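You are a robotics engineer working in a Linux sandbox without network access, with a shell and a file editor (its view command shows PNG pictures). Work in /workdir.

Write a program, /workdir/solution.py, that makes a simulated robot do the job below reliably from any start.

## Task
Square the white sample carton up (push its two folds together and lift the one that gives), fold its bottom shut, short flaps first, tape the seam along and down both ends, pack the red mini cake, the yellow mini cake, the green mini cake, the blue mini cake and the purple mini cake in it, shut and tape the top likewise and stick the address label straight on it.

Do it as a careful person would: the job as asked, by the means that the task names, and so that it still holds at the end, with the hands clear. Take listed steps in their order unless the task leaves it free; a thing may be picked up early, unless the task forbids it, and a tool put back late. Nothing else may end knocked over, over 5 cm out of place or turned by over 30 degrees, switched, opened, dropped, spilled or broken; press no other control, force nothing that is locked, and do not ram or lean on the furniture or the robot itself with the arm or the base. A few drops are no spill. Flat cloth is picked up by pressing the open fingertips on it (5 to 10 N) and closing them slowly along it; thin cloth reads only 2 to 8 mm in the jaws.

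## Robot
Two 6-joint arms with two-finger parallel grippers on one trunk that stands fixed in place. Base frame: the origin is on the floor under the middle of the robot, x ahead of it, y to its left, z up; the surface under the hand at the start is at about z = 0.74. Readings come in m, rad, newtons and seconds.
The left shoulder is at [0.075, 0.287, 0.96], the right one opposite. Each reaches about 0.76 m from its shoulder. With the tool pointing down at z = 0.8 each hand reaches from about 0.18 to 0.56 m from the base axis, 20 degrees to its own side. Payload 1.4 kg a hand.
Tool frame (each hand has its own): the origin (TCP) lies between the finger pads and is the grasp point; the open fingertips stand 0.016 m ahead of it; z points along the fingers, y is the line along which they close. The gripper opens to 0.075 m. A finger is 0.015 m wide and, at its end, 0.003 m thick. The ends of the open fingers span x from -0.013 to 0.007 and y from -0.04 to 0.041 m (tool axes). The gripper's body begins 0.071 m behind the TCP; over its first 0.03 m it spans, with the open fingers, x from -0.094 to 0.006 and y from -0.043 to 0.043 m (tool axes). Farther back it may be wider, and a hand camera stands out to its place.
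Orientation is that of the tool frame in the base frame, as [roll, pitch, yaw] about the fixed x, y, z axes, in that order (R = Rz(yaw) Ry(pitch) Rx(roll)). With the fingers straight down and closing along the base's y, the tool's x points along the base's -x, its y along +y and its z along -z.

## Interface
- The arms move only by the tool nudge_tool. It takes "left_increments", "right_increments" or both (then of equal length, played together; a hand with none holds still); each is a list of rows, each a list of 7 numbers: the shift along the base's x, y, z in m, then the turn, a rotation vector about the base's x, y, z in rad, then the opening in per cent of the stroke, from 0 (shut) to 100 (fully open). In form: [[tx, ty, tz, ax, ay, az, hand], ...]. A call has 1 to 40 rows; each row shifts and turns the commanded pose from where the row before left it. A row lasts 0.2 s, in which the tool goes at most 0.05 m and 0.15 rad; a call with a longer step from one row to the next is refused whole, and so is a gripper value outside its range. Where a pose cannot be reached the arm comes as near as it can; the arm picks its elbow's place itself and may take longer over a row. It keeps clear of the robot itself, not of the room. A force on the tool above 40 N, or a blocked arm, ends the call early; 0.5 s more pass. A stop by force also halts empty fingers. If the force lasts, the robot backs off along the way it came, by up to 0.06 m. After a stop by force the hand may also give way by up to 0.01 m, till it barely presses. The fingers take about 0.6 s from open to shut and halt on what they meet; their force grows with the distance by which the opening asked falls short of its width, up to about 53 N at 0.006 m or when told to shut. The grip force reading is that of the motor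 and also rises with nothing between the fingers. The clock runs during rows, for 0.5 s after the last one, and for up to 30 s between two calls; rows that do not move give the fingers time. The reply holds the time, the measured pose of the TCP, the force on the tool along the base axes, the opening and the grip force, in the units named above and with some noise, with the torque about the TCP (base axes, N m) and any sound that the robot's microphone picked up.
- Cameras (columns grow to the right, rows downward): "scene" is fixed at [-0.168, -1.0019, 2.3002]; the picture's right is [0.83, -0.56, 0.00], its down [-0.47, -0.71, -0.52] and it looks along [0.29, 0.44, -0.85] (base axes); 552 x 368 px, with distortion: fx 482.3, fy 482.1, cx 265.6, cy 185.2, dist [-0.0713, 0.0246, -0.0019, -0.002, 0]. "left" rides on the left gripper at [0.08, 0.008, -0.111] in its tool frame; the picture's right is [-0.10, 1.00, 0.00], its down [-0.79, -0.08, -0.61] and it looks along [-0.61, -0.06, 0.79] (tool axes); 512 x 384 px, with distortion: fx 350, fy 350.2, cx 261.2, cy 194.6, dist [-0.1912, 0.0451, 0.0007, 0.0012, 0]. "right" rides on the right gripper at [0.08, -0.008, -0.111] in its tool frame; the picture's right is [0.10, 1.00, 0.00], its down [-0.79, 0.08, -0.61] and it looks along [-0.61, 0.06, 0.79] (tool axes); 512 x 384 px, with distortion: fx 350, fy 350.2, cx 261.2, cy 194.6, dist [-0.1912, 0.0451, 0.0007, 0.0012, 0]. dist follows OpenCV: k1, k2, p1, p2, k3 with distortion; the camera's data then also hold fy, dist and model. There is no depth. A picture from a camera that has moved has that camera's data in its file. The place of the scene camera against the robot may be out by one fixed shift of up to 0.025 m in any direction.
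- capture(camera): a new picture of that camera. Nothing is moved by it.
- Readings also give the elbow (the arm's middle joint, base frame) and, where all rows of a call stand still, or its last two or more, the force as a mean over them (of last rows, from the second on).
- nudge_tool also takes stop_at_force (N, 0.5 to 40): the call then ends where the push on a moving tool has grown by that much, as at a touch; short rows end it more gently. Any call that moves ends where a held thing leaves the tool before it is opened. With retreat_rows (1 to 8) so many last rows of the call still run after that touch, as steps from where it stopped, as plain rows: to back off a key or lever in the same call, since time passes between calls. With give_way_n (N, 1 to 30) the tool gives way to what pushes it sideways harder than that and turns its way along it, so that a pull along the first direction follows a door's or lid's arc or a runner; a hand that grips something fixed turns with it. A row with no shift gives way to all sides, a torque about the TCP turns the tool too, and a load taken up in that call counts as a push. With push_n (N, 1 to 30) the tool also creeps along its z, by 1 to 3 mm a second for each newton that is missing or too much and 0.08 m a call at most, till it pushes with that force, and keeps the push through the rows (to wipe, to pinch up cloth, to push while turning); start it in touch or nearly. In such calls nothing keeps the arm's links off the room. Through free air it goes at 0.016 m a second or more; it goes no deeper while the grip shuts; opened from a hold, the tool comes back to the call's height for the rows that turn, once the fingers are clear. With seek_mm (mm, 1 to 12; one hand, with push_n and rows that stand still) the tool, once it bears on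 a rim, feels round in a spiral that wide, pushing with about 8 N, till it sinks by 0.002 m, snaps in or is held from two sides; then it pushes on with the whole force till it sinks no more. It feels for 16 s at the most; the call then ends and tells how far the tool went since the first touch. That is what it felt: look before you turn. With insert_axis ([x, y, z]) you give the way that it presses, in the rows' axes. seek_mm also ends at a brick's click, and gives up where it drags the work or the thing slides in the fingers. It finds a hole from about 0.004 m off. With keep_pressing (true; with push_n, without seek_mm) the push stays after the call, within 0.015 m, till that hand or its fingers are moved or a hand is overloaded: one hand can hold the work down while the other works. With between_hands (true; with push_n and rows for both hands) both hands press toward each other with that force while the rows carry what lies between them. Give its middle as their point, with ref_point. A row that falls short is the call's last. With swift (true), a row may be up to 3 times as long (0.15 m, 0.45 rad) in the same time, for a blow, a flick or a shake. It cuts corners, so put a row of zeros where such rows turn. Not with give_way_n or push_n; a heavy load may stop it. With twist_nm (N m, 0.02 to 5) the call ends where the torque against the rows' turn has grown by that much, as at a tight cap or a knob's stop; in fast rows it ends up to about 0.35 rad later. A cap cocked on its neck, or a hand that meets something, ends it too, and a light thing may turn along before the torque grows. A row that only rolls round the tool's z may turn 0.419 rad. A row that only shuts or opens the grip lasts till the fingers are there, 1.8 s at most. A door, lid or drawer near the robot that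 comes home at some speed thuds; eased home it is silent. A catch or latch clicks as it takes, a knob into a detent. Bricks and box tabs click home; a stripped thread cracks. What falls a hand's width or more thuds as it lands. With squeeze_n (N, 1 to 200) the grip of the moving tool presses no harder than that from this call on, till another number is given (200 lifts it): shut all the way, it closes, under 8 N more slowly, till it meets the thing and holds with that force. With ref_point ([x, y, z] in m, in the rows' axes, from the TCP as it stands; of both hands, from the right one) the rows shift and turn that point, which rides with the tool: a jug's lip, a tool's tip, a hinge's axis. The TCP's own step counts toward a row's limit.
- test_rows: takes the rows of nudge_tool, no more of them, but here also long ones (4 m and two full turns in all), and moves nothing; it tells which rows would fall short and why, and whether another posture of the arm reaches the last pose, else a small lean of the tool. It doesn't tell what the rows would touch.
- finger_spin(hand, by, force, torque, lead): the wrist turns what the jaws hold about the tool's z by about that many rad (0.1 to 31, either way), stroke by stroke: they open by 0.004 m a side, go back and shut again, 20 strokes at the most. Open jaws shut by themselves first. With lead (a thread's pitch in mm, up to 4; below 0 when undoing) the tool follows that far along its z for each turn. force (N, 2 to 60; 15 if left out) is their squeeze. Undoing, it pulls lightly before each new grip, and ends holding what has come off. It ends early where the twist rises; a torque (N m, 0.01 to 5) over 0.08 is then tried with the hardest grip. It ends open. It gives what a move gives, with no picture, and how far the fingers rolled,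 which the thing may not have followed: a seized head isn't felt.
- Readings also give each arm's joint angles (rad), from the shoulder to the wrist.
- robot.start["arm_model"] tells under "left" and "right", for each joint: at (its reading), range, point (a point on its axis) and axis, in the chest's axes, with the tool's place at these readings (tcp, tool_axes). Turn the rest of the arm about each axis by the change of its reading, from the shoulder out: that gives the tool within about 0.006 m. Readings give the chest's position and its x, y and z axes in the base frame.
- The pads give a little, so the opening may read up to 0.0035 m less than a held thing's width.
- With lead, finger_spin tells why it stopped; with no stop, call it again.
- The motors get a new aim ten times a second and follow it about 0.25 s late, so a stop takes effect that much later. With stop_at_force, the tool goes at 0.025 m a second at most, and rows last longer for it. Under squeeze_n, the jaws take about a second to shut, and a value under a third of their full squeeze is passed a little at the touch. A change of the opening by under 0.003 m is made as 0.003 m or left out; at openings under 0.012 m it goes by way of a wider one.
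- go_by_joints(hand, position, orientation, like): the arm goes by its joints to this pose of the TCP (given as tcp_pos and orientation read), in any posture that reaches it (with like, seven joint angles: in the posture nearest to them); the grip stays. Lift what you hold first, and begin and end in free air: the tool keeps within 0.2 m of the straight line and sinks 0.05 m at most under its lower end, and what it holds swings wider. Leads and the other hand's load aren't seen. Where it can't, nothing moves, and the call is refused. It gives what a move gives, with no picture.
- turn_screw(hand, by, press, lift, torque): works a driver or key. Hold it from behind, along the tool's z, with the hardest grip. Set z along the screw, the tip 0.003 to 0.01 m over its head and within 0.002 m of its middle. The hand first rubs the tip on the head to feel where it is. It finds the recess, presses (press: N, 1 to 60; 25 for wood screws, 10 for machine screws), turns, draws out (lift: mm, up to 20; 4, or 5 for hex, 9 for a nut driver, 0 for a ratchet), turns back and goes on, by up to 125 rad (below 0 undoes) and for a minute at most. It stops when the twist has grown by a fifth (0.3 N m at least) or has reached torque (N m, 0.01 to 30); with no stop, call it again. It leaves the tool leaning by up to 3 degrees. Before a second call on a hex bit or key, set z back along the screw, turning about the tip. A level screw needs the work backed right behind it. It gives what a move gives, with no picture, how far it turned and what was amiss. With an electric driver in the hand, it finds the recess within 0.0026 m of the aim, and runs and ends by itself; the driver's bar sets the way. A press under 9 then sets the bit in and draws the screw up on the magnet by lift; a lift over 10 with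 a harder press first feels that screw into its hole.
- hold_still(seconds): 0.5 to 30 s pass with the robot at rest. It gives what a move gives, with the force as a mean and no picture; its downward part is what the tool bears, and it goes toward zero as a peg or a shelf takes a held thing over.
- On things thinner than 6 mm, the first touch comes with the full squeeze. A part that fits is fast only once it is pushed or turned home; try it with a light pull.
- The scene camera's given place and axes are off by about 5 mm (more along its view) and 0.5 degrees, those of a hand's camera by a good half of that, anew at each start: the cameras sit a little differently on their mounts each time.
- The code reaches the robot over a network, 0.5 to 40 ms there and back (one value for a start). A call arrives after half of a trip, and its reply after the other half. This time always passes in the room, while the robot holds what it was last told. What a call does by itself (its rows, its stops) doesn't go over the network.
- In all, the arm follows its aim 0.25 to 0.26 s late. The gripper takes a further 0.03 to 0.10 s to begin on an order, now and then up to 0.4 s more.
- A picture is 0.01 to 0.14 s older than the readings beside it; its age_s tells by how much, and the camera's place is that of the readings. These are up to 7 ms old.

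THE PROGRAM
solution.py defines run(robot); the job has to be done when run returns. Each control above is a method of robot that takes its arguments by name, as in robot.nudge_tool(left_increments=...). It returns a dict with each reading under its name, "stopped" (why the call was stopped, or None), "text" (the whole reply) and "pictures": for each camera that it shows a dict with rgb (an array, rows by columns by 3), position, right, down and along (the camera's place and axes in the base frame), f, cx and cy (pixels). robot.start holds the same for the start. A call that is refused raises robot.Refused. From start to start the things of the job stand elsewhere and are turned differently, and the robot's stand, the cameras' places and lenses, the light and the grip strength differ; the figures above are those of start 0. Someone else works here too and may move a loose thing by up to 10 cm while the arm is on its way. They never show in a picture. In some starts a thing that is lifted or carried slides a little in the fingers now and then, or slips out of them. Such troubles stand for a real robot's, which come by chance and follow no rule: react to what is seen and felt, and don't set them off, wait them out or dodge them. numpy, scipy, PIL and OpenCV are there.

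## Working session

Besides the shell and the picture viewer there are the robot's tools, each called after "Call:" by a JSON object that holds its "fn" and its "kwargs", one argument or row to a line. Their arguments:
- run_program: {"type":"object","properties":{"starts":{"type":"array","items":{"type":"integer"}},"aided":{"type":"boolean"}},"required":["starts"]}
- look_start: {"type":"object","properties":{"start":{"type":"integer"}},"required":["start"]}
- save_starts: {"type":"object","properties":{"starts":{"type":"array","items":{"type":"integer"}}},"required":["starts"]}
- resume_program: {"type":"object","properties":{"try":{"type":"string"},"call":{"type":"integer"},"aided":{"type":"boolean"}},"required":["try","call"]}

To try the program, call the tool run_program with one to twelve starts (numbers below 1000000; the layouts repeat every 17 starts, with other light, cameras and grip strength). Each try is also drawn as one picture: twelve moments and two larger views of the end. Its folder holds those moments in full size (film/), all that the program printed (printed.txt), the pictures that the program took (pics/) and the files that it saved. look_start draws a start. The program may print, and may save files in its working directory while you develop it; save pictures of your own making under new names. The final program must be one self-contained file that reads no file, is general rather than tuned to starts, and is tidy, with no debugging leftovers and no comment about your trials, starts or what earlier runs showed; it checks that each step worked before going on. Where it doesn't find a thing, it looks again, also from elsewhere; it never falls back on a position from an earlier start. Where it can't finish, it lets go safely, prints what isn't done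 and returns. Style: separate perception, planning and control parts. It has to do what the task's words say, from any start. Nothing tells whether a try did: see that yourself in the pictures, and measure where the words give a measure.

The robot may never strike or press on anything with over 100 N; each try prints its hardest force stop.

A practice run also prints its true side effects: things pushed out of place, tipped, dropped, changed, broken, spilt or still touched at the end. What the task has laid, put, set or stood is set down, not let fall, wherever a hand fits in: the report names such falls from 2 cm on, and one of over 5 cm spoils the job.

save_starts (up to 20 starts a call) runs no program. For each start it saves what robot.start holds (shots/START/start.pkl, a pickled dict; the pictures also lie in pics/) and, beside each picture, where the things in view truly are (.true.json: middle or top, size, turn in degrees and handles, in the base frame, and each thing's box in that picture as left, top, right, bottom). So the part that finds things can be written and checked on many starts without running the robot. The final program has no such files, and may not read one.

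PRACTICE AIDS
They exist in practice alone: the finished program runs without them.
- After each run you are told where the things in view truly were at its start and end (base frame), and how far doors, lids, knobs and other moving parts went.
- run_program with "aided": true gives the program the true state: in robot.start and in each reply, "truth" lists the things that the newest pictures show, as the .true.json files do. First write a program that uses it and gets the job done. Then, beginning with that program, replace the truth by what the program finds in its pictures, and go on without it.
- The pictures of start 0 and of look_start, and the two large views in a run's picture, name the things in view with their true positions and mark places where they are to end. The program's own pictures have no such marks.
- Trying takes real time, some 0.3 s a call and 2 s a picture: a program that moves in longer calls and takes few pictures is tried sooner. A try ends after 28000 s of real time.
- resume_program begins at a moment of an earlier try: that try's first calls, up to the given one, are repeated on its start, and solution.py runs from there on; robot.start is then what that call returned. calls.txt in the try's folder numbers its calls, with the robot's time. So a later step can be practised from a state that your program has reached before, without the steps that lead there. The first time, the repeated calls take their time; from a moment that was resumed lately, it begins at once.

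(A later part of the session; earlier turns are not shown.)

Call:
{"fn": "run_program", "kwargs": {
  "starts": [371,372,373,374,375,388,389,390,391,392,393,394]
}}

```text
start 371: the simulator could not run this start; take another

start 372: the simulator could not run this start; take another

start 373: the program ran to its end; ended at 1575 s after 769 calls; force stops 0; side effects: none; picture: runs/098_start373/film.png
truly, at the start (base frame, m): white sample carton middle [0.49, -0.29, 0.742], turned -87.0 degrees; mini cake middle [0.456, 0.11, 0.76], turned -114.0 degrees; white sample carton inside top [0.446, -0.292, 0.828], turned -87.0 degrees; mini cake middle [0.398, -0.107, 0.76], turned -101.0 degrees; mini cake middle [0.483, 0.245, 0.76], turned -121.0 degrees; mini cake middle [0.393, 0.022, 0.76], turned -87.0 degrees; mini cake middle [0.512, -0.111, 0.76], turned 98.0 degrees; address label middle [0.589, 0.03, 0.815], turned -69.0 degrees; white sample carton left bottom flap middle [0.398, -0.26, 0.749], turned to 0.0 degrees (shut 90.0, open 0.0); white sample carton front bottom flap middle [0.396, -0.295, 0.742], turned to 0.0 degrees (shut 90.0, open 0.0); white sample carton left wall middle [0.488, -0.255, 0.749], turned to 2.0 degrees (shut 90.0, open 0.0); white sample carton back bottom flap middle [0.407, -0.465, 0.752], turned to 0.0 degrees (shut 90.0, open 0.0); white sample carton left top flap middle [0.578, -0.249, 0.749], turned to 0.0 degrees (shut 90.0, open 0.0); white sample carton right bottom flap middle [0.413, -0.5, 0.745], turned to -0.0 degrees (shut 90.0, open 0.0); white sample carton back wall middle [0.5, -0.459, 0.752], turned to 178.0 degrees (shut 90.0, open 0.0); white sample carton front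 top flap middle [0.584, -0.284, 0.742], turned to 0.0 degrees (shut 90.0, open 0.0)
truly, at the end (base frame, m): white sample carton middle [0.519, -0.168, 0.792], turned -54.0 degrees; address label middle [0.443, -0.204, 0.845], turned -143.0 degrees; white sample carton back top flap middle [0.414, -0.244, 0.843], turned to 90.2 degrees (shut 90.0, open 0.0); white sample carton back wall middle [0.379, -0.27, 0.792], turned to 90.0 degrees (shut 90.0, open 0.0); white sample carton right top flap middle [0.495, -0.282, 0.839], turned to 90.0 degrees (shut 90.0, open 0.0); white sample carton left top flap middle [0.403, -0.155, 0.839], turned to 90.0 degrees (shut 90.0, open 0.0); white sample carton right wall middle [0.521, -0.318, 0.792], turned to 90.0 degrees (shut 90.0, open 0.0); white sample carton front top flap middle [0.484, -0.193, 0.843], turned to 90.2 degrees (shut 90.0, open 0.0)
truly, parts that move: white sample carton left bottom flap turns from 90 (shut) to 0 (open) degrees: 0 at the start, 0 to 101.2 on the way, 89.7 at the end; white sample carton front bottom flap turns from 90 (shut) to 0 (open) degrees: 0 at the start, -53.6 to 90.3 on the way, 90 at the end; white sample carton left wall turns from 90 (shut) to 0 (open) degrees: 2 at the start, 2 to 135 on the way, 90 at the end; white sample carton back bottom flap turns from 90 (shut) to 0 (open) degrees: 0 at the start, -43 to 90.3 on the way, 90 at the end; white sample carton left top flap turns from 90 (shut) to 0 (open) degrees: 0 at the start, -1.5 to 100 on the way, 90 at the end; white sample carton right bottom flap turns from 90 (shut) to 0 (open) degrees: -0 at the start, -0 to 150.1 on the way, 89.7 at the end; white sample carton back wall turns from 90 (shut) to 0 (open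) degrees: 178 at the start, 45 to 178 on the way, 90 at the end; white sample carton front top flap turns from 90 (shut) to 0 (open) degrees: 0 at the start, -43.1 to 90.3 on the way, 90.2 at the end
The carton is packed, taped and labelled.

start 374: the program ran to its end; ended at 1517 s after 730 calls; force stops 0; side effects: none; picture: runs/098_start374/film.png
truly, at the start (base frame, m): white sample carton middle [0.352, -0.234, 0.742], turned -110.0 degrees; mini cake middle [0.302, 0.277, 0.76], turned -38.0 degrees; white sample carton inside top [0.311, -0.218, 0.828], turned -110.0 degrees; mini cake middle [0.262, 0.041, 0.76], turned -45.0 degrees; mini cake middle [0.376, -0.052, 0.76], turned 84.0 degrees; mini cake middle [0.437, 0.163, 0.76], turned -39.0 degrees; mini cake middle [0.333, 0.132, 0.76], turned -127.0 degrees; address label middle [0.555, -0.042, 0.815], turned -113.0 degrees; white sample carton left bottom flap middle [0.28, -0.17, 0.749], turned to 0.0 degrees (shut 90.0, open 0.0); white sample carton front bottom flap middle [0.264, -0.201, 0.742], turned to 0.0 degrees (shut 90.0, open 0.0); white sample carton left wall middle [0.365, -0.201, 0.749], turned to 2.0 degrees (shut 90.0, open 0.0); white sample carton left top flap middle [0.449, -0.232, 0.749], turned to 0.0 degrees (shut 90.0, open 0.0); white sample carton front top flap middle [0.44, -0.267, 0.742], turned to 0.0 degrees (shut 90.0, open 0.0); white sample carton back bottom flap middle [0.205, -0.36, 0.752], turned to 0.0 degrees (shut 90.0, open 0.0); white sample carton back wall middle [0.293, -0.393, 0.752], turned to 178.0 degrees (shut 90.0, open 0.0); label feeder middle [0.579, -0.052, 0.777], turned -113.0 degrees
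truly, at the end (base frame, m): white sample carton middle [0.507, -0.171, 0.792], turned -54.0 degrees; address label middle [0.428, -0.207, 0.845], turned -142.0 degrees; white sample carton back top flap middle [0.401, -0.247, 0.843], turned to 90.2 degrees (shut 90.0, open 0.0); white sample carton back wall middle [0.366, -0.273, 0.792], turned to 89.9 degrees (shut 90.0, open 0.0); white sample carton right top flap middle [0.482, -0.286, 0.839], turned to 90.0 degrees (shut 90.0, open 0.0); red tape gun middle [0.397, -0.653, 0.769], turned 3.0 degrees; white sample carton left top flap middle [0.39, -0.158, 0.839], turned to 90.0 degrees (shut 90.0, open 0.0); white sample carton right wall middle [0.508, -0.321, 0.792], turned to 90.1 degrees (shut 90.0, open 0.0); white sample carton front top flap middle [0.472, -0.197, 0.843], turned to 90.3 degrees (shut 90.0, open 0.0)
truly, parts that move: white sample carton left bottom flap turns from 90 (shut) to 0 (open) degrees: 0 at the start, -0.2 to 100.2 on the way, 89.7 at the end; white sample carton front bottom flap turns from 90 (shut) to 0 (open) degrees: 0 at the start, -52.7 to 90.3 on the way, 90 at the end; white sample carton left wall turns from 90 (shut) to 0 (open) degrees: 2 at the start, 2 to 135 on the way, 90.1 at the end; white sample carton left top flap turns from 90 (shut) to 0 (open) degrees: 0 at the start, -1.5 to 101.4 on the way, 90 at the end; white sample carton front top flap turns from 90 (shut) to 0 (open) degrees: 0 at the start, -52.6 to 90.3 on the way, 90.3 at the end; white sample carton back bottom flap turns from 90 (shut) to 0 (open) degrees: 0 at the start, -42.4 to 90.3 on the way, 90 at the end; white sample carton back wall turns from 90 (shut) to 0 (open) degrees: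 178 at the start, 45 to 178 on the way, 89.9 at the end; white sample carton right wall turns from 90 (shut) to 0 (open) degrees: 2 at the start, 2 to 135 on the way, 90.1 at the end
The carton is packed, taped and labelled.

start 375: the program ran to its end; ended at 1672 s after 799 calls; force stops 0; side effects: none; picture: runs/098_start375/film.png
truly, at the start (base frame, m): white sample carton middle [0.523, -0.15, 0.742], turned -87.0 degrees; mini cake middle [0.572, 0.283, 0.76], turned 4.0 degrees; white sample carton inside top [0.479, -0.153, 0.828], turned -87.0 degrees; mini cake middle [0.436, 0.159, 0.76], turned -23.0 degrees; mini cake middle [0.446, 0.062, 0.76], turned -95.0 degrees; mini cake middle [0.595, 0.198, 0.76], turned -27.0 degrees; mini cake middle [0.588, 0.034, 0.76], turned -5.0 degrees; address label middle [0.712, 0.004, 0.815], turned -69.0 degrees; white sample carton left bottom flap middle [0.431, -0.12, 0.749], turned to 0.0 degrees (shut 90.0, open 0.0); white sample carton front bottom flap middle [0.429, -0.156, 0.742], turned to 0.0 degrees (shut 90.0, open 0.0); white sample carton left wall middle [0.521, -0.115, 0.749], turned to 2.0 degrees (shut 90.0, open 0.0); white sample carton back bottom flap middle [0.439, -0.325, 0.752], turned to 0.0 degrees (shut 90.0, open 0.0); white sample carton right bottom flap middle [0.445, -0.36, 0.745], turned to -0.0 degrees (shut 90.0, open 0.0); white sample carton left top flap middle [0.611, -0.11, 0.749], turned to 0.0 degrees (shut 90.0, open 0.0)
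truly, at the end (base frame, m): white sample carton middle [0.523, -0.163, 0.792], turned -52.0 degrees; address label middle [0.448, -0.208, 0.845], turned -141.0 degrees; white sample carton back top flap middle [0.422, -0.245, 0.843], turned to 90.2 degrees (shut 90.0, open 0.0); white sample carton back wall middle [0.388, -0.271, 0.792], turned to 90.9 degrees (shut 90.0, open 0.0); white sample carton right top flap middle [0.503, -0.28, 0.839], turned to 89.9 degrees (shut 90.0, open 0.0); white sample carton left top flap middle [0.408, -0.155, 0.839], turned to 89.9 degrees (shut 90.0, open 0.0); white sample carton right wall middle [0.53, -0.314, 0.792], turned to 89.1 degrees (shut 90.0, open 0.0); white sample carton front top flap middle [0.489, -0.189, 0.843], turned to 90.1 degrees (shut 90.0, open 0.0)
truly, parts that move: white sample carton left bottom flap turns from 90 (shut) to 0 (open) degrees: 0 at the start, -0.4 to 105.2 on the way, 89.7 at the end; white sample carton front bottom flap turns from 90 (shut) to 0 (open) degrees: 0 at the start, -53.4 to 90.3 on the way, 90 at the end; white sample carton left wall turns from 90 (shut) to 0 (open) degrees: 2 at the start, 2 to 135 on the way, 89.1 at the end; white sample carton back bottom flap turns from 90 (shut) to 0 (open) degrees: 0 at the start, -52.2 to 90.3 on the way, 90 at the end; white sample carton right bottom flap turns from 90 (shut) to 0 (open) degrees: -0 at the start, -1.3 to 153 on the way, 89.7 at the end; white sample carton left top flap turns from 90 (shut) to 0 (open) degrees: 0 at the start, 0 to 102.6 on the way, 89.9 at the end; white sample carton front top flap turns from 90 (shut) to 0 (open) degrees: 0 at the start, -43 to 90.3 on the way, 90.1 at the end; white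 sample carton back wall turns from 90 (shut) to 0 (open) degrees: 178 at the start, 45 to 178 on the way, 90.9 at the end
The carton is packed, taped and labelled.

start 388: the program ran to its end; ended at 1597 s after 780 calls; force stops 0; side effects: none; picture: runs/098_start388/film.png
truly, at the start (base frame, m): white sample carton middle [0.502, -0.12, 0.742], turned -71.0 degrees; mini cake middle [0.448, 0.068, 0.76], turned 42.0 degrees; white sample carton inside top [0.46, -0.134, 0.828], turned -71.0 degrees; mini cake middle [0.576, 0.317, 0.76], turned 179.0 degrees; mini cake middle [0.387, 0.172, 0.76], turned -175.0 degrees; mini cake middle [0.41, 0.265, 0.76], turned 33.0 degrees; mini cake middle [0.536, 0.11, 0.76], turned -46.0 degrees; address label middle [0.689, 0.163, 0.815], turned -47.0 degrees; white sample carton left bottom flap middle [0.406, -0.115, 0.749], turned to 0.0 degrees (shut 90.0, open 0.0); white sample carton front bottom flap middle [0.413, -0.15, 0.742], turned to 0.0 degrees (shut 90.0, open 0.0); white sample carton left wall middle [0.491, -0.086, 0.749], turned to 2.0 degrees (shut 90.0, open 0.0); white sample carton left top flap middle [0.576, -0.058, 0.749], turned to 0.0 degrees (shut 90.0, open 0.0); white sample carton back bottom flap middle [0.468, -0.311, 0.752], turned to 0.0 degrees (shut 90.0, open 0.0); white sample carton front top flap middle [0.591, -0.09, 0.742], turned to 0.0 degrees (shut 90.0, open 0.0); white sample carton back wall middle [0.557, -0.281, 0.752], turned to 178.0 degrees (shut 90.0, open 0.0); white sample carton right bottom flap middle [0.483, -0.343, 0.745], turned to -0.0 degrees (shut 90.0, open 0.0)
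truly, at the end (base frame, m): white sample carton middle [0.529, -0.17, 0.792], turned -53.0 degrees; address label middle [0.45, -0.209, 0.845], turned -142.0 degrees; white sample carton back top flap middle [0.425, -0.249, 0.843], turned to 90.2 degrees (shut 90.0, open 0.0); white sample carton back wall middle [0.391, -0.275, 0.792], turned to 90.2 degrees (shut 90.0, open 0.0); white sample carton right top flap middle [0.507, -0.285, 0.839], turned to 90.0 degrees (shut 90.0, open 0.0); white sample carton left top flap middle [0.413, -0.159, 0.839], turned to 90.0 degrees (shut 90.0, open 0.0); white sample carton right wall middle [0.533, -0.319, 0.792], turned to 89.8 degrees (shut 90.0, open 0.0); white sample carton front top flap middle [0.495, -0.196, 0.843], turned to 90.2 degrees (shut 90.0, open 0.0)
truly, parts that move: white sample carton left bottom flap turns from 90 (shut) to 0 (open) degrees: 0 at the start, -0.6 to 103.2 on the way, 89.7 at the end; white sample carton front bottom flap turns from 90 (shut) to 0 (open) degrees: 0 at the start, -52.6 to 90.3 on the way, 90 at the end; white sample carton left wall turns from 90 (shut) to 0 (open) degrees: 2 at the start, 2 to 135 on the way, 89.8 at the end; white sample carton left top flap turns from 90 (shut) to 0 (open) degrees: 0 at the start, -1.9 to 101 on the way, 90 at the end; white sample carton back bottom flap turns from 90 (shut) to 0 (open) degrees: 0 at the start, -52.8 to 90.3 on the way, 90 at the end; white sample carton front top flap turns from 90 (shut) to 0 (open) degrees: 0 at the start, -43.3 to 90.3 on the way, 90.2 at the end; white sample carton back wall turns from 90 (shut) to 0 (open) degrees: 178 at the start, 45 to 178 on the way, 90.2 at the end; white sample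 carton right bottom flap turns from 90 (shut) to 0 (open) degrees: -0 at the start, -0.5 to 152.1 on the way, 89.7 at the end
The carton is packed, taped and labelled.

start 389: the program ran to its end; ended at 1498 s after 722 calls; force stops 0; side effects: none; picture: runs/098_start389/film.png
truly, at the start (base frame, m): white sample carton middle [0.312, -0.197, 0.742], turned -97.0 degrees; mini cake middle [0.332, 0.266, 0.76], turned -66.0 degrees; white sample carton inside top [0.268, -0.191, 0.828], turned -97.0 degrees; mini cake middle [0.253, -0.013, 0.76], turned -125.0 degrees; mini cake middle [0.227, 0.13, 0.76], turned 151.0 degrees; mini cake middle [0.362, 0.134, 0.76], turned -94.0 degrees; mini cake middle [0.359, 0.034, 0.76], turned -30.0 degrees; address label middle [0.463, 0.167, 0.815], turned -81.0 degrees; white sample carton left wall middle [0.316, -0.162, 0.749], turned to 2.0 degrees (shut 90.0, open 0.0); white sample carton left bottom flap middle [0.227, -0.151, 0.749], turned to 0.0 degrees (shut 90.0, open 0.0); white sample carton front bottom flap middle [0.219, -0.185, 0.742], turned to 0.0 degrees (shut 90.0, open 0.0); label feeder middle [0.489, 0.171, 0.777], turned -81.0 degrees; white sample carton left top flap middle [0.406, -0.173, 0.749], turned to 0.0 degrees (shut 90.0, open 0.0); white sample carton front top flap middle [0.405, -0.208, 0.742], turned to 0.0 degrees (shut 90.0, open 0.0); white sample carton back wall middle [0.291, -0.365, 0.752], turned to 178.0 degrees (shut 90.0, open 0.0); white sample carton back bottom flap middle [0.198, -0.354, 0.752], turned to 0.0 degrees (shut 90.0, open 0.0)
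truly, at the end (base frame, m): white sample carton middle [0.522, -0.164, 0.792], turned -50.0 degrees; address label middle [0.446, -0.207, 0.845], turned -138.0 degrees; white sample carton back top flap middle [0.423, -0.249, 0.843], turned to 90.2 degrees (shut 90.0, open 0.0); white sample carton back wall middle [0.39, -0.277, 0.792], turned to 90.5 degrees (shut 90.0, open 0.0); white sample carton right top flap middle [0.506, -0.281, 0.839], turned to 89.9 degrees (shut 90.0, open 0.0); white sample carton left top flap middle [0.406, -0.16, 0.839], turned to 89.9 degrees (shut 90.0, open 0.0); white sample carton front top flap middle [0.489, -0.192, 0.843], turned to 90.1 degrees (shut 90.0, open 0.0); white sample carton right wall middle [0.534, -0.314, 0.792], turned to 89.5 degrees (shut 90.0, open 0.0); red tape gun middle [0.509, -0.542, 0.769], turned 0.0 degrees
truly, parts that move: white sample carton left wall turns from 90 (shut) to 0 (open) degrees: 2 at the start, 2 to 133.8 on the way, 89.5 at the end; white sample carton left bottom flap turns from 90 (shut) to 0 (open) degrees: 0 at the start, -0.3 to 99.6 on the way, 89.7 at the end; white sample carton front bottom flap turns from 90 (shut) to 0 (open) degrees: 0 at the start, -53.3 to 90.3 on the way, 90 at the end; white sample carton left top flap turns from 90 (shut) to 0 (open) degrees: 0 at the start, -0.6 to 98.6 on the way, 89.9 at the end; white sample carton front top flap turns from 90 (shut) to 0 (open) degrees: 0 at the start, -52.1 to 90.3 on the way, 90.1 at the end; white sample carton back wall turns from 90 (shut) to 0 (open) degrees: 178 at the start, 46.2 to 178 on the way, 90.5 at the end; white sample carton back bottom flap turns from 90 (shut) to 0 (open) degrees: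 0 at the start, -42.5 to 90.3 on the way, 90 at the end; white sample carton right wall turns from 90 (shut) to 0 (open) degrees: 2 at the start, 2 to 133.9 on the way, 89.5 at the end
The carton is packed, taped and labelled.

start 390: the simulator could not run this start; take another

start 391: the program crashed; ended at 344 s after 203 calls; force stops 0; side effects: none; picture: runs/098_start391/film.png
truly, at the start (base frame, m): white sample carton middle [0.352, -0.234, 0.742], turned -110.0 degrees; mini cake middle [0.302, 0.277, 0.76], turned -38.0 degrees; white sample carton inside top [0.311, -0.218, 0.828], turned -110.0 degrees; mini cake middle [0.262, 0.041, 0.76], turned -45.0 degrees; mini cake middle [0.376, -0.052, 0.76], turned 84.0 degrees; mini cake middle [0.437, 0.163, 0.76], turned -39.0 degrees; mini cake middle [0.333, 0.132, 0.76], turned -127.0 degrees; address label middle [0.555, -0.042, 0.815], turned -113.0 degrees; white sample carton left wall middle [0.365, -0.201, 0.749], turned to 2.0 degrees (shut 90.0, open 0.0); white sample carton left bottom flap middle [0.28, -0.17, 0.749], turned to 0.0 degrees (shut 90.0, open 0.0); white sample carton front bottom flap middle [0.264, -0.201, 0.742], turned to 0.0 degrees (shut 90.0, open 0.0); white sample carton left top flap middle [0.449, -0.232, 0.749], turned to 0.0 degrees (shut 90.0, open 0.0); white sample carton front top flap middle [0.44, -0.267, 0.742], turned to 0.0 degrees (shut 90.0, open 0.0); white sample carton back wall middle [0.293, -0.393, 0.752], turned to 178.0 degrees (shut 90.0, open 0.0); white sample carton back bottom flap middle [0.205, -0.36, 0.752], turned to 0.0 degrees (shut 90.0, open 0.0); label feeder middle [0.579, -0.052, 0.777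], turned -113.0 degrees
truly, at the end (base frame, m): white sample carton middle [0.38, -0.169, 0.784], turned -91.0 degrees; mini cake middle [0.302, 0.277, 0.76], turned -38.0 degrees; white sample carton inside top [0.334, -0.199, 0.865], turned -91.0 degrees; mini cake middle [0.272, 0.198, 0.76], turned 74.0 degrees; mini cake middle [0.245, 0.123, 0.76], turned 114.0 degrees; mini cake middle [0.437, 0.163, 0.76], turned -39.0 degrees; mini cake middle [0.333, 0.132, 0.76], turned -127.0 degrees; address label middle [0.555, -0.042, 0.815], turned -113.0 degrees; white sample carton left wall middle [0.38, -0.142, 0.829], turned to 20.2 degrees (shut 90.0, open 0.0); white sample carton left bottom flap middle [0.29, -0.141, 0.828], turned to -0.1 degrees (shut 90.0, open 0.0); white sample carton left top flap middle [0.47, -0.144, 0.831], turned to -1.0 degrees (shut 90.0, open 0.0); white sample carton back bottom flap middle [0.284, -0.339, 0.787], turned to -1.1 degrees (shut 90.0, open 0.0); white sample carton back wall middle [0.378, -0.341, 0.788], turned to 159.8 degrees (shut 90.0, open 0.0); white sample carton front bottom flap middle [0.287, -0.168, 0.783], turned to 1.0 degrees (shut 90.0, open 0.0); white sample carton front top flap middle [0.474, -0.171, 0.786], turned to 1.1 degrees (shut 90.0, open 0.0); white sample carton right bottom flap middle [0.288, -0.366, 0.742], turned to 1.2 degrees (shut 90.0, open 0.0)
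truly, parts that move: white sample carton left wall turns from 90 (shut) to 0 (open) degrees: 2 at the start, 2 to 64.8 on the way, 20.2 at the end; white sample carton left bottom flap turns from 90 (shut) to 0 (open) degrees: 0 at the start, -0.1 to 0.1 on the way, -0.1 at the end; white sample carton front bottom flap turns from 90 (shut) to 0 (open) degrees: 0 at the start, 0 to 1 on the way, 1 at the end; white sample carton left top flap turns from 90 (shut) to 0 (open) degrees: 0 at the start, -1.2 to 0.1 on the way, -1 at the end; white sample carton front top flap turns from 90 (shut) to 0 (open) degrees: 0 at the start, 0 to 2.4 on the way, 1.1 at the end; white sample carton back wall turns from 90 (shut) to 0 (open) degrees: 178 at the start, 115.2 to 178 on the way, 159.8 at the end; white sample carton back bottom flap turns from 90 (shut) to 0 (open) degrees: 0 at the start, -1.2 to 0.1 on the way, -1.1 at the end; white sample carton right wall turns from 90 (shut) to 0 (open) degrees: 2 at the start, 2 to 64.8 on the way, 20.2 at the end
Trouble: the carton has not opened.
Trouble: the fingertip has slipped off the fold.
Trouble: the fingertip has slipped off the fold.
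Traceback (most recent call last):
  File "solution.py", line 2978, in run
    left_to_do = [what for what, _ in itertools.dropwhile(lambda step: job.attempt(step[1]), job.steps())]
                                      ~~~~~~~~~~~~~~~~~~~^^^^^^^^^^^^^^^^^^^^^^^^^^^^^^^^^^^^^^^^^^^^^^^^
  File "solution.py", line 2978, in <lambda>
    left_to_do = [what for what, _ in itertools.dropwhile(lambda step: job.attempt(step[1]), job.steps())]
                                                                       ~~~~~~~~~~~^^^^^^^^^
  File "solution.py", line 2966, in attempt
    step()
    ~~~~^^
  File "solution.py", line 2655, in upend
    self.square()
    ~~~~~~~~~~~^^
  File "solution.py", line 2614, in square
    self.make_room()
    ~~~~~~~~~~~~~~^^
  File "solution.py", line 2525, in make_room
    there = plan_squaring_site(self.arms, flat, enough)
  File "solution.py", line 1497, in plan_squaring_site
    return first_fit(flat, sites, tests, "square the carton", enough, 0.13)
  File "solution.py", line 1290, in first_fit
    merit = min(merit, test(site))
                       ~~~~^^^^^^
  File "solution.py", line 1495, in <lambda>
    lambda site: 0.06 + 0.6 * plan_stand_up(arms, site.sheared(0), stand, HEIGHT / 2 + FLAP)[2])
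                              ~~~~~~~~~~~~~^^^^^^^^^^^^^^^^^^^^^^^^^^^^^^^^^^^^^^^^^^^^^^^^^
  File "solution.py", line 1536, in plan_stand_up
    return meets[k, chosen[0]], [c.flap(FAR_FLAP, tip - slopes[j]) @ grips[k] for c, tip, j in zip(cartons, tips, chosen)], merit, cartons[-1]
           ~~~~~^^^^^^^^^^^^^^
IndexError: index 13 is out of bounds for axis 1 with size 7

start 392: the simulator could not run this start; take another

start 393: the program ran to its end; ended at 1485 s after 754 calls; force stops 0; side effects: none; picture: runs/098_start393/film.png
truly, at the start (base frame, m): white sample carton middle [0.429, -0.158, 0.742], turned -62.0 degrees; mini cake middle [0.357, 0.211, 0.76], turned 75.0 degrees; white sample carton inside top [0.389, -0.179, 0.828], turned -62.0 degrees; mini cake middle [0.449, 0.257, 0.76], turned 110.0 degrees; mini cake middle [0.302, 0.042, 0.76], turned 172.0 degrees; mini cake middle [0.493, 0.066, 0.76], turned 116.0 degrees; mini cake middle [0.385, 0.06, 0.76], turned -89.0 degrees; address label middle [0.599, 0.064, 0.815], turned -105.0 degrees; white sample carton left bottom flap middle [0.333, -0.169, 0.749], turned to 0.0 degrees (shut 90.0, open 0.0); white sample carton front bottom flap middle [0.346, -0.202, 0.742], turned to 0.0 degrees (shut 90.0, open 0.0); white sample carton left wall middle [0.412, -0.127, 0.749], turned to 2.0 degrees (shut 90.0, open 0.0); white sample carton left top flap middle [0.492, -0.085, 0.749], turned to 0.0 degrees (shut 90.0, open 0.0); white sample carton front top flap middle [0.512, -0.114, 0.742], turned to 0.0 degrees (shut 90.0, open 0.0); white sample carton back bottom flap middle [0.425, -0.352, 0.752], turned to 0.0 degrees (shut 90.0, open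 0.0); white sample carton back wall middle [0.508, -0.308, 0.752], turned to 178.0 degrees (shut 90.0, open 0.0); label feeder middle [0.624, 0.058, 0.777], turned -105.0 degrees
truly, at the end (base frame, m): white sample carton middle [0.516, -0.165, 0.792], turned -52.0 degrees; address label middle [0.439, -0.209, 0.845], turned -140.0 degrees; white sample carton back top flap middle [0.413, -0.245, 0.843], turned to 90.2 degrees (shut 90.0, open 0.0); white sample carton back wall middle [0.379, -0.271, 0.792], turned to 90.3 degrees (shut 90.0, open 0.0); white sample carton right top flap middle [0.496, -0.28, 0.837], turned to 92.3 degrees (shut 90.0, open 0.0); white sample carton left top flap middle [0.4, -0.156, 0.839], turned to 90.0 degrees (shut 90.0, open 0.0); white sample carton right wall middle [0.522, -0.314, 0.792], turned to 89.7 degrees (shut 90.0, open 0.0); white sample carton front top flap middle [0.482, -0.191, 0.843], turned to 90.2 degrees (shut 90.0, open 0.0)
truly, parts that move: white sample carton left bottom flap turns from 90 (shut) to 0 (open) degrees: 0 at the start, 0 to 102.7 on the way, 89.7 at the end; white sample carton front bottom flap turns from 90 (shut) to 0 (open) degrees: 0 at the start, -53.3 to 90.3 on the way, 90 at the end; white sample carton left wall turns from 90 (shut) to 0 (open) degrees: 2 at the start, 2 to 135 on the way, 89.7 at the end; white sample carton left top flap turns from 90 (shut) to 0 (open) degrees: 0 at the start, -0.7 to 101.8 on the way, 90 at the end; white sample carton front top flap turns from 90 (shut) to 0 (open) degrees: 0 at the start, -52.5 to 90.3 on the way, 90.2 at the end; white sample carton back bottom flap turns from 90 (shut) to 0 (open) degrees: 0 at the start, -42.7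 to 90.3 on the way, 90 at the end; white sample carton back wall turns from 90 (shut) to 0 (open) degrees: 178 at the start, 45 to 178 on the way, 90.3 at the end; white sample carton back top flap turns from 90 (shut) to 0 (open) degrees: 0 at the start, -52.5 to 90.3 on the way, 90.2 at the end
Trouble: an arm was stopped: stopped in row 1 (right hand): the held thing left the tool; the commanded pose is now the measured one.
The carton is packed, taped and labelled.

start 394: the program ran to its end; ended at 1462 s after 710 calls; force stops 0; side effects: none; picture: runs/098_start394/film.png
truly, at the start (base frame, m): white sample carton middle [0.372, -0.214, 0.742], turned -88.0 degrees; mini cake middle [0.294, 0.19, 0.76], turned 18.0 degrees; white sample carton inside top [0.327, -0.216, 0.828], turned -88.0 degrees; mini cake middle [0.327, 0.031, 0.76], turned -106.0 degrees; mini cake middle [0.42, -0.016, 0.76], turned -171.0 degrees; mini cake middle [0.541, -0.087, 0.76], turned 9.0 degrees; mini cake middle [0.376, 0.221, 0.76], turned -108.0 degrees; address label middle [0.537, 0.071, 0.815], turned -88.0 degrees; white sample carton left wall middle [0.37, -0.179, 0.749], turned to 2.0 degrees (shut 90.0, open 0.0); white sample carton left bottom flap middle [0.28, -0.183, 0.749], turned to 0.0 degrees (shut 90.0, open 0.0); white sample carton front bottom flap middle [0.278, -0.218, 0.742], turned to 0.0 degrees (shut 90.0, open 0.0); white sample carton left top flap middle [0.46, -0.175, 0.749], turned to 0.0 degrees (shut 90.0, open 0.0); white sample carton front top flap middle [0.465, -0.21, 0.742], turned to 0.0 degrees (shut 90.0, open 0.0); white sample carton back wall middle [0.379, -0.384, 0.752], turned to 178.0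 degrees (shut 90.0, open 0.0); white sample carton back bottom flap middle [0.285, -0.388, 0.752], turned to 0.0 degrees (shut 90.0, open 0.0); white sample carton back top flap middle [0.473, -0.38, 0.752], turned to 0.0 degrees (shut 90.0, open 0.0)
truly, at the end (base frame, m): white sample carton middle [0.518, -0.158, 0.792], turned -52.0 degrees; address label middle [0.441, -0.199, 0.845], turned -140.0 degrees; white sample carton back top flap middle [0.417, -0.241, 0.843], turned to 90.2 degrees (shut 90.0, open 0.0); white sample carton back wall middle [0.383, -0.267, 0.792], turned to 91.0 degrees (shut 90.0, open 0.0); white sample carton right top flap middle [0.498, -0.275, 0.839], turned to 90.0 degrees (shut 90.0, open 0.0); white sample carton left top flap middle [0.403, -0.15, 0.839], turned to 90.0 degrees (shut 90.0, open 0.0); red tape gun middle [0.46, -0.624, 0.769], turned 15.0 degrees; white sample carton right wall middle [0.525, -0.309, 0.792], turned to 89.0 degrees (shut 90.0, open 0.0); white sample carton front top flap middle [0.484, -0.185, 0.843], turned to 90.3 degrees (shut 90.0, open 0.0)
truly, parts that move: white sample carton left wall turns from 90 (shut) to 0 (open) degrees: 2 at the start, 2 to 135 on the way, 89 at the end; white sample carton left bottom flap turns from 90 (shut) to 0 (open) degrees: 0 at the start, -0.1 to 101.2 on the way, 89.7 at the end; white sample carton front bottom flap turns from 90 (shut) to 0 (open) degrees: 0 at the start, -53.4 to 90.3 on the way, 90 at the end; white sample carton left top flap turns from 90 (shut) to 0 (open) degrees: 0 at the start, -0.6 to 102.2 on the way, 90 at the end; white sample carton front top flap turns from 90 (shut) to 0 (open) degrees: 0 at the start,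 -53.6 to 90.3 on the way, 90.3 at the end; white sample carton back wall turns from 90 (shut) to 0 (open) degrees: 178 at the start, 45 to 178 on the way, 91 at the end; white sample carton back bottom flap turns from 90 (shut) to 0 (open) degrees: 0 at the start, -42.6 to 90.3 on the way, 90 at the end; white sample carton back top flap turns from 90 (shut) to 0 (open) degrees: 0 at the start, -53.6 to 90.3 on the way, 90.2 at the end
The carton is packed, taped and labelled.
```

```bash
cd /workdir
sed -n 1225,1300p solution.py; echo ......; sed -n 1440,1545p solution.py
```

```text
    ends = np.array([start, goal])
    spares = [measure(ends) - 0.003 for measure, _, _ in rules]

    def free(a, b):
        q = np.linspace(a, b, int(np.abs(b - a).max() / 0.04) + 2)
        from_ends = np.abs(q[:, None] - ends).max(-1)
        return all((measure(q) >= np.minimum(wanted, (spare + growth * from_ends).min(1))).all()
                   for (measure, wanted, growth), spare in zip(rules, spares))

    if free(start, goal):
        return [goal]
    random = np.random.default_rng(0)
    trees = [[start]], [[goal]]
    for k in range(tries):
        centre = start + (goal - start) * random.random() + vec(0, -0.25, -0.1, 0, 0, 0)
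        target = np.clip(centre + random.normal(0, min(0.8, 0.2 + k / 200), 6), JOINT_LOW + 0.08, JOINT_HIGH - 0.08)
        target[2] = max(target[2], 0.7)
        reached = []
        for tree in trees:
            path = min(tree, key=lambda path: norm(path[-1] - target))
            for part in (1, 0.4):
                q = path[-1] + (target - path[-1]) * part
                if free(path[-1], q):
                    tree.append(path + [q])
                    reached += [tree[-1]] * (part == 1)
                    break
        if len(reached) == 2:
            path = reached[0] + reached[1][-2::-1]
            for _ in range(3):
                path = [q for a, b in zip(path, path[1:]) for q in (a, (a + b) / 2)] + [goal]
                short, k = [start], 0
                while k < len(path) - 1:
                    k = next(j for j in range(len(path) - 1, k, -1) if j == k + 1 or free(path[k], path[j]))
                    short.append(path[k])
                path = short
            return path[1:]
    return None


# =====================================================================================
# Planning: choosing among poses
# =====================================================================================
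ATTITUDES = np.array([rz(a * DEG) @ ry((p - 90) * DEG) @ FINGERS_DOWN @ rz(r * DEG)
                      for p in range(20, 101, 10) for a in range(-105, 106, 15) for r in range(-100, 101, 25)])


def require(merit, what):
    if merit < -0.04:
        raise Cramped("there is no room or reach to %s" % what)


def best(choices, merits, what, enough=0.3, liking=0.0):
    """The choice with the highest merit; among those with enough, the best liked."""
    k = int(np.argmax(np.minimum(merits, enough) + 0.01 * np.asarray(merits) + liking))
    require(merits[k], what)
    return choices[k]


def first_fit(here, sites, tests, what, to_stay=0.05, to_go=0.14):
    """The thing where it is, or else at the nearest of the sites, if its least merit in the tests is enough; else the best of them."""
    found = (-9, here)
    for site in [here] + sorted(sites, key=lambda site: separation(site, here)):
        merit = 9
        for test in tests:
            if merit > found[0]:
                merit = min(merit, test(site))
        if merit > found[0]:
            found = (merit, site)
        if merit > (to_stay if site is here else to_go):
            break
    require(found[0], what)
    return here if separation(found[1], here) < 0.013 else found[1]


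def roomiest(merits, step=1):
    """Merits by (waypoint, manner, setting): one manner, and a setting at each waypoint that changes by little.
......

def room_for(arms, points):
    """The merit of a place or way of the carton, given by its points, for being clear of the other things and on the table."""
    others = [name for name in arms.things if name not in ("carton", "table")]
    return 10 * min(clearance(arms, points, others), arms.things["bench"].inside(points).min() + 0.06)


# ---- squaring, standing up and turning over -----------------------------------------
def fold_tool(hand, flat, along_wall, height, tilt=None):
    """A closed fingertip on the middle line of the flat carton, measured from the middle of its lower long wall, and tilted toward it (degrees)."""
    place, yaw = footing(flat)
    u, tilt = heading(yaw), ({"left": 32, "right": 25}[hand] if tilt is None else tilt) * DEG
    return placed(frame(SIDE[hand] * u * np.sin(tilt) - EZ * np.cos(tilt), x=cross(u, EZ)), TIP, tf(on_table(place, yaw), (along_wall, 0, height)))


def fold_stop(flat):
    """The left hand on the table beside the carton's left fold."""
    return fold_tool("left", flat, -0.124, 0)


def on_arc(flat, angle, opening=0.0):
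    """The right hand on the carton's right fold when the short walls stand at this angle (degrees).
    Shut fingers turn with the walls to stay in the fold's groove; open ones stand astride the fold."""
    out, up = np.cos(angle * DEG), np.sin(angle * DEG)
    if opening:
        behind = opening * (0.45 + 0.42 / np.tan(max(angle, 65) * DEG))
        return fold_tool("right", flat, END + WIDTH * out - behind, CARD + WIDTH * up - 0.21 * opening)
    return fold_tool("right", flat, LENGTH / 2 + 0.169 * out, 0.002 + 0.169 * up, np.interp(angle, (65, 90, 110, 135), (25, 12, 0, -6)))


def squaring_poses(flat):
    return {"left": np.array([fold_tool("left", flat, *spot) for spot in ((-0.132, 0.05), (-0.115, 0.004), (-0.16, 0.04), (-0.24, 0.12))]),
            "right": np.array([fold_tool("right", flat, 0.32, height) for height in (0.007, 0.05)] + [on_arc(flat, angle) for angle in (20, 60, 100, 112, 134)])}


def squaring_sweep(flat):
    return np.concatenate([lying_carton(*footing(flat), shear * DEG).points(19) for shear in (88, 0, -16, -32, -48)])


def standing_site(arms, yaw):
    """The pose on the table at which the standing carton is best worked on."""
    sites = [on_table((x, y), yaw) for x in np.arange(0.42, 0.475, 0.01) for y in np.arange(-0.26, -0.155, 0.01)]
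    outline, merits = Carton(pose(TOP * EZ)).points(), []
    for site in sites:
        points = tf(site, outline)
        merits.append(10 * min(clearance(arms, points, STANDING), arms.things["bench"].inside(points).min() + 0.06))
    return best(sites, merits, "stand the carton", 0.25, [-norm(site[:2, 3] - (0.445, -0.222)) for site in sites])


def plan_squaring_site(arms, flat, enough):
    """The flat carton at the nearest place where it can be squared and, if possible, stood up; where it lies, if that has merit enough."""
    stand, movable = standing_site(arms, STANDING_YAW), [name for name in arms.things if name not in (*STANDING, "table")]
    sites = [lying_carton((x, y), yaw * DEG, FLAT) for x in np.arange(0.34, 0.5, 0.02) for y in np.arange(-0.25, -0.14, 0.02) for yaw in (-100, -90, -80)]
    tests = (lambda site: 10 * min(clearance(arms, squaring_sweep(site), STANDING) - 0.006, arms.things["bench"].inside(np.r_[footing(site)[0], 0]) - 0.08),
             lambda site: min(arms.merits(hand, poses, 0, ("table",)).min() for hand, poses in squaring_poses(site).items()),
             lambda site: 0.06 + 0.6 * plan_stand_up(arms, site.sheared(0), stand, HEIGHT / 2 + FLAP)[2])
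    with arms.supposing(dict.fromkeys(movable)):
        return first_fit(flat, sites, tests, "square the carton", enough, 0.13)


def squaring_zone(arms, flat, there):
    """Points that the carton and the hands pass as it is brought to its site, squared and stood up."""
    way = [flat.moved_to(between(flat.T, there.T, part)).points() for part in (0.33, 0.66) if there is not flat]
    hands = [arms.spheres(hand, poses, 0) for hand, poses in squaring_poses(there).items()]
    hands = [(centres - radii[:, None] * EZ).reshape(-1, 3) for centres, radii in hands]
    stands = [Carton(raised(standing_site(arms, yaw), TOP)).points() for yaw in (STANDING_YAW, TAPING_YAW)]
    return np.concatenate([squaring_sweep(there)] + way + hands + stands)


def plan_stand_up(arms, carton, site, foot):
    """The right hand's path as it holds the upper flap and rolls the lying carton onto its far end, which is `foot`
    from the middle. Returns the pose that meets the flap, the path, its merit and the carton at the end."""
    corner, apex = vec(0, -(WIDTH + CARD) / 2, -foot), np.arctan2(foot + 0.05, 0.175)
    first, yaw, last = azimuth(carton.T[:3, 0]), azimuth(site[:3, 0]), tf(site, (0, corner[1], 0))
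    start = tf(pose((*carton.T[:2, 3], TABLE_Z - corner[1]), lying(first)), corner)
    tips = np.r_[np.linspace(0, apex, 5), np.linspace(apex, PI / 2, 5)[1:]]
    cartons = [carton.moved_to(placed(lying(first + (yaw - first) * part) @ rx(-tip), corner, start + (last - start) * part))
               for tip, part in zip(tips, np.minimum(1, tips / apex))]
    slopes = np.arange(0, 125, 5) * DEG
    grips = np.array([pose((0, side, 0.065), frame(vec(0, flip * np.sin(slant * DEG), -np.cos(slant * DEG)), y=flip * EX))
                      for side in (-0.04, 0, 0.04) for slant in (-36, -25, -12, 0, 10, 21) for flip in (1, -1)])
    merits = np.full((len(tips), len(grips), len(slopes)), -1.0)
    for row, c, tip in zip(merits, cartons, tips):
        lead = np.interp(tip, [0, apex, PI / 2], [0, 18 * DEG, -25 * DEG])
        fit = (slopes - tip > lead - 1e-6) & (slopes - tip < (31 if tip == 0 else 46) * DEG)
        flaps = np.array([c.flap(FAR_FLAP, tip - slope) for slope in slopes[fit]])
        row[:, fit] = arms.merits("right", flaps[None] @ grips[:, None], 0.02, ("carton",), c.blocks((FAR_FLAP,)), ends=6)
    meets = np.array([[pose((carton.flap(FAR_FLAP) @ grip)[:3, 3], (cartons[0].flap(FAR_FLAP, -slope) @ grip)[:3, :3]) for slope in slopes[:7]]
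                      for grip in grips])
    for back in (0, FLAP_ENTRY):
        merits[0, :, :7] = np.minimum(merits[0, :, :7], arms.merits("right", drawn_back(meets, back), 0.05, ("carton",)) - 0.05)
    leaving = drawn_back(np.array([cartons[-1].flap(FAR_FLAP, PI / 2 - slope) for slope in slopes])[None] @ grips[:, None], 0.045)
    merits[-1] = np.minimum(merits[-1], arms.merits("right", leaving, 0.05, ("carton",)) + 0.05)
    merits = np.minimum(merits, 0.3 - 1.5 * np.abs(grips[:, 1, 3, None]) - 0.12 * np.abs(grips[:, 1, 2, None]))
    merits[0] = np.minimum(merits[0], 0.3 - 0.25 * slopes)
    k, chosen, merit = roomiest(merits, 6)
    return meets[k, chosen[0]], [c.flap(FAR_FLAP, tip - slopes[j]) @ grips[k] for c, tip, j in zip(cartons, tips, chosen)], merit, cartons[-1]


def plan_rising_site(arms, carton, foot):
    """The lying carton at the nearest place where it can be stood up."""
    stand = standing_site(arms, STANDING_YAW)
    sites = [carton.moved_to(pose((x, y, carton.T[2, 3]), lying(yaw * DEG)))
             for x in np.arange(0.36, 0.53, 0.02) for y in np.arange(-0.29, -0.14, 0.02) for yaw in (-100, -90, -80)]
    tests = (lambda site: room_for(arms, site.points(19)), lambda site: plan_stand_up(arms, site, stand, foot)[2])
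    return first_fit(carton, sites, tests, "stand the carton up", -0.01, 0.1)
```

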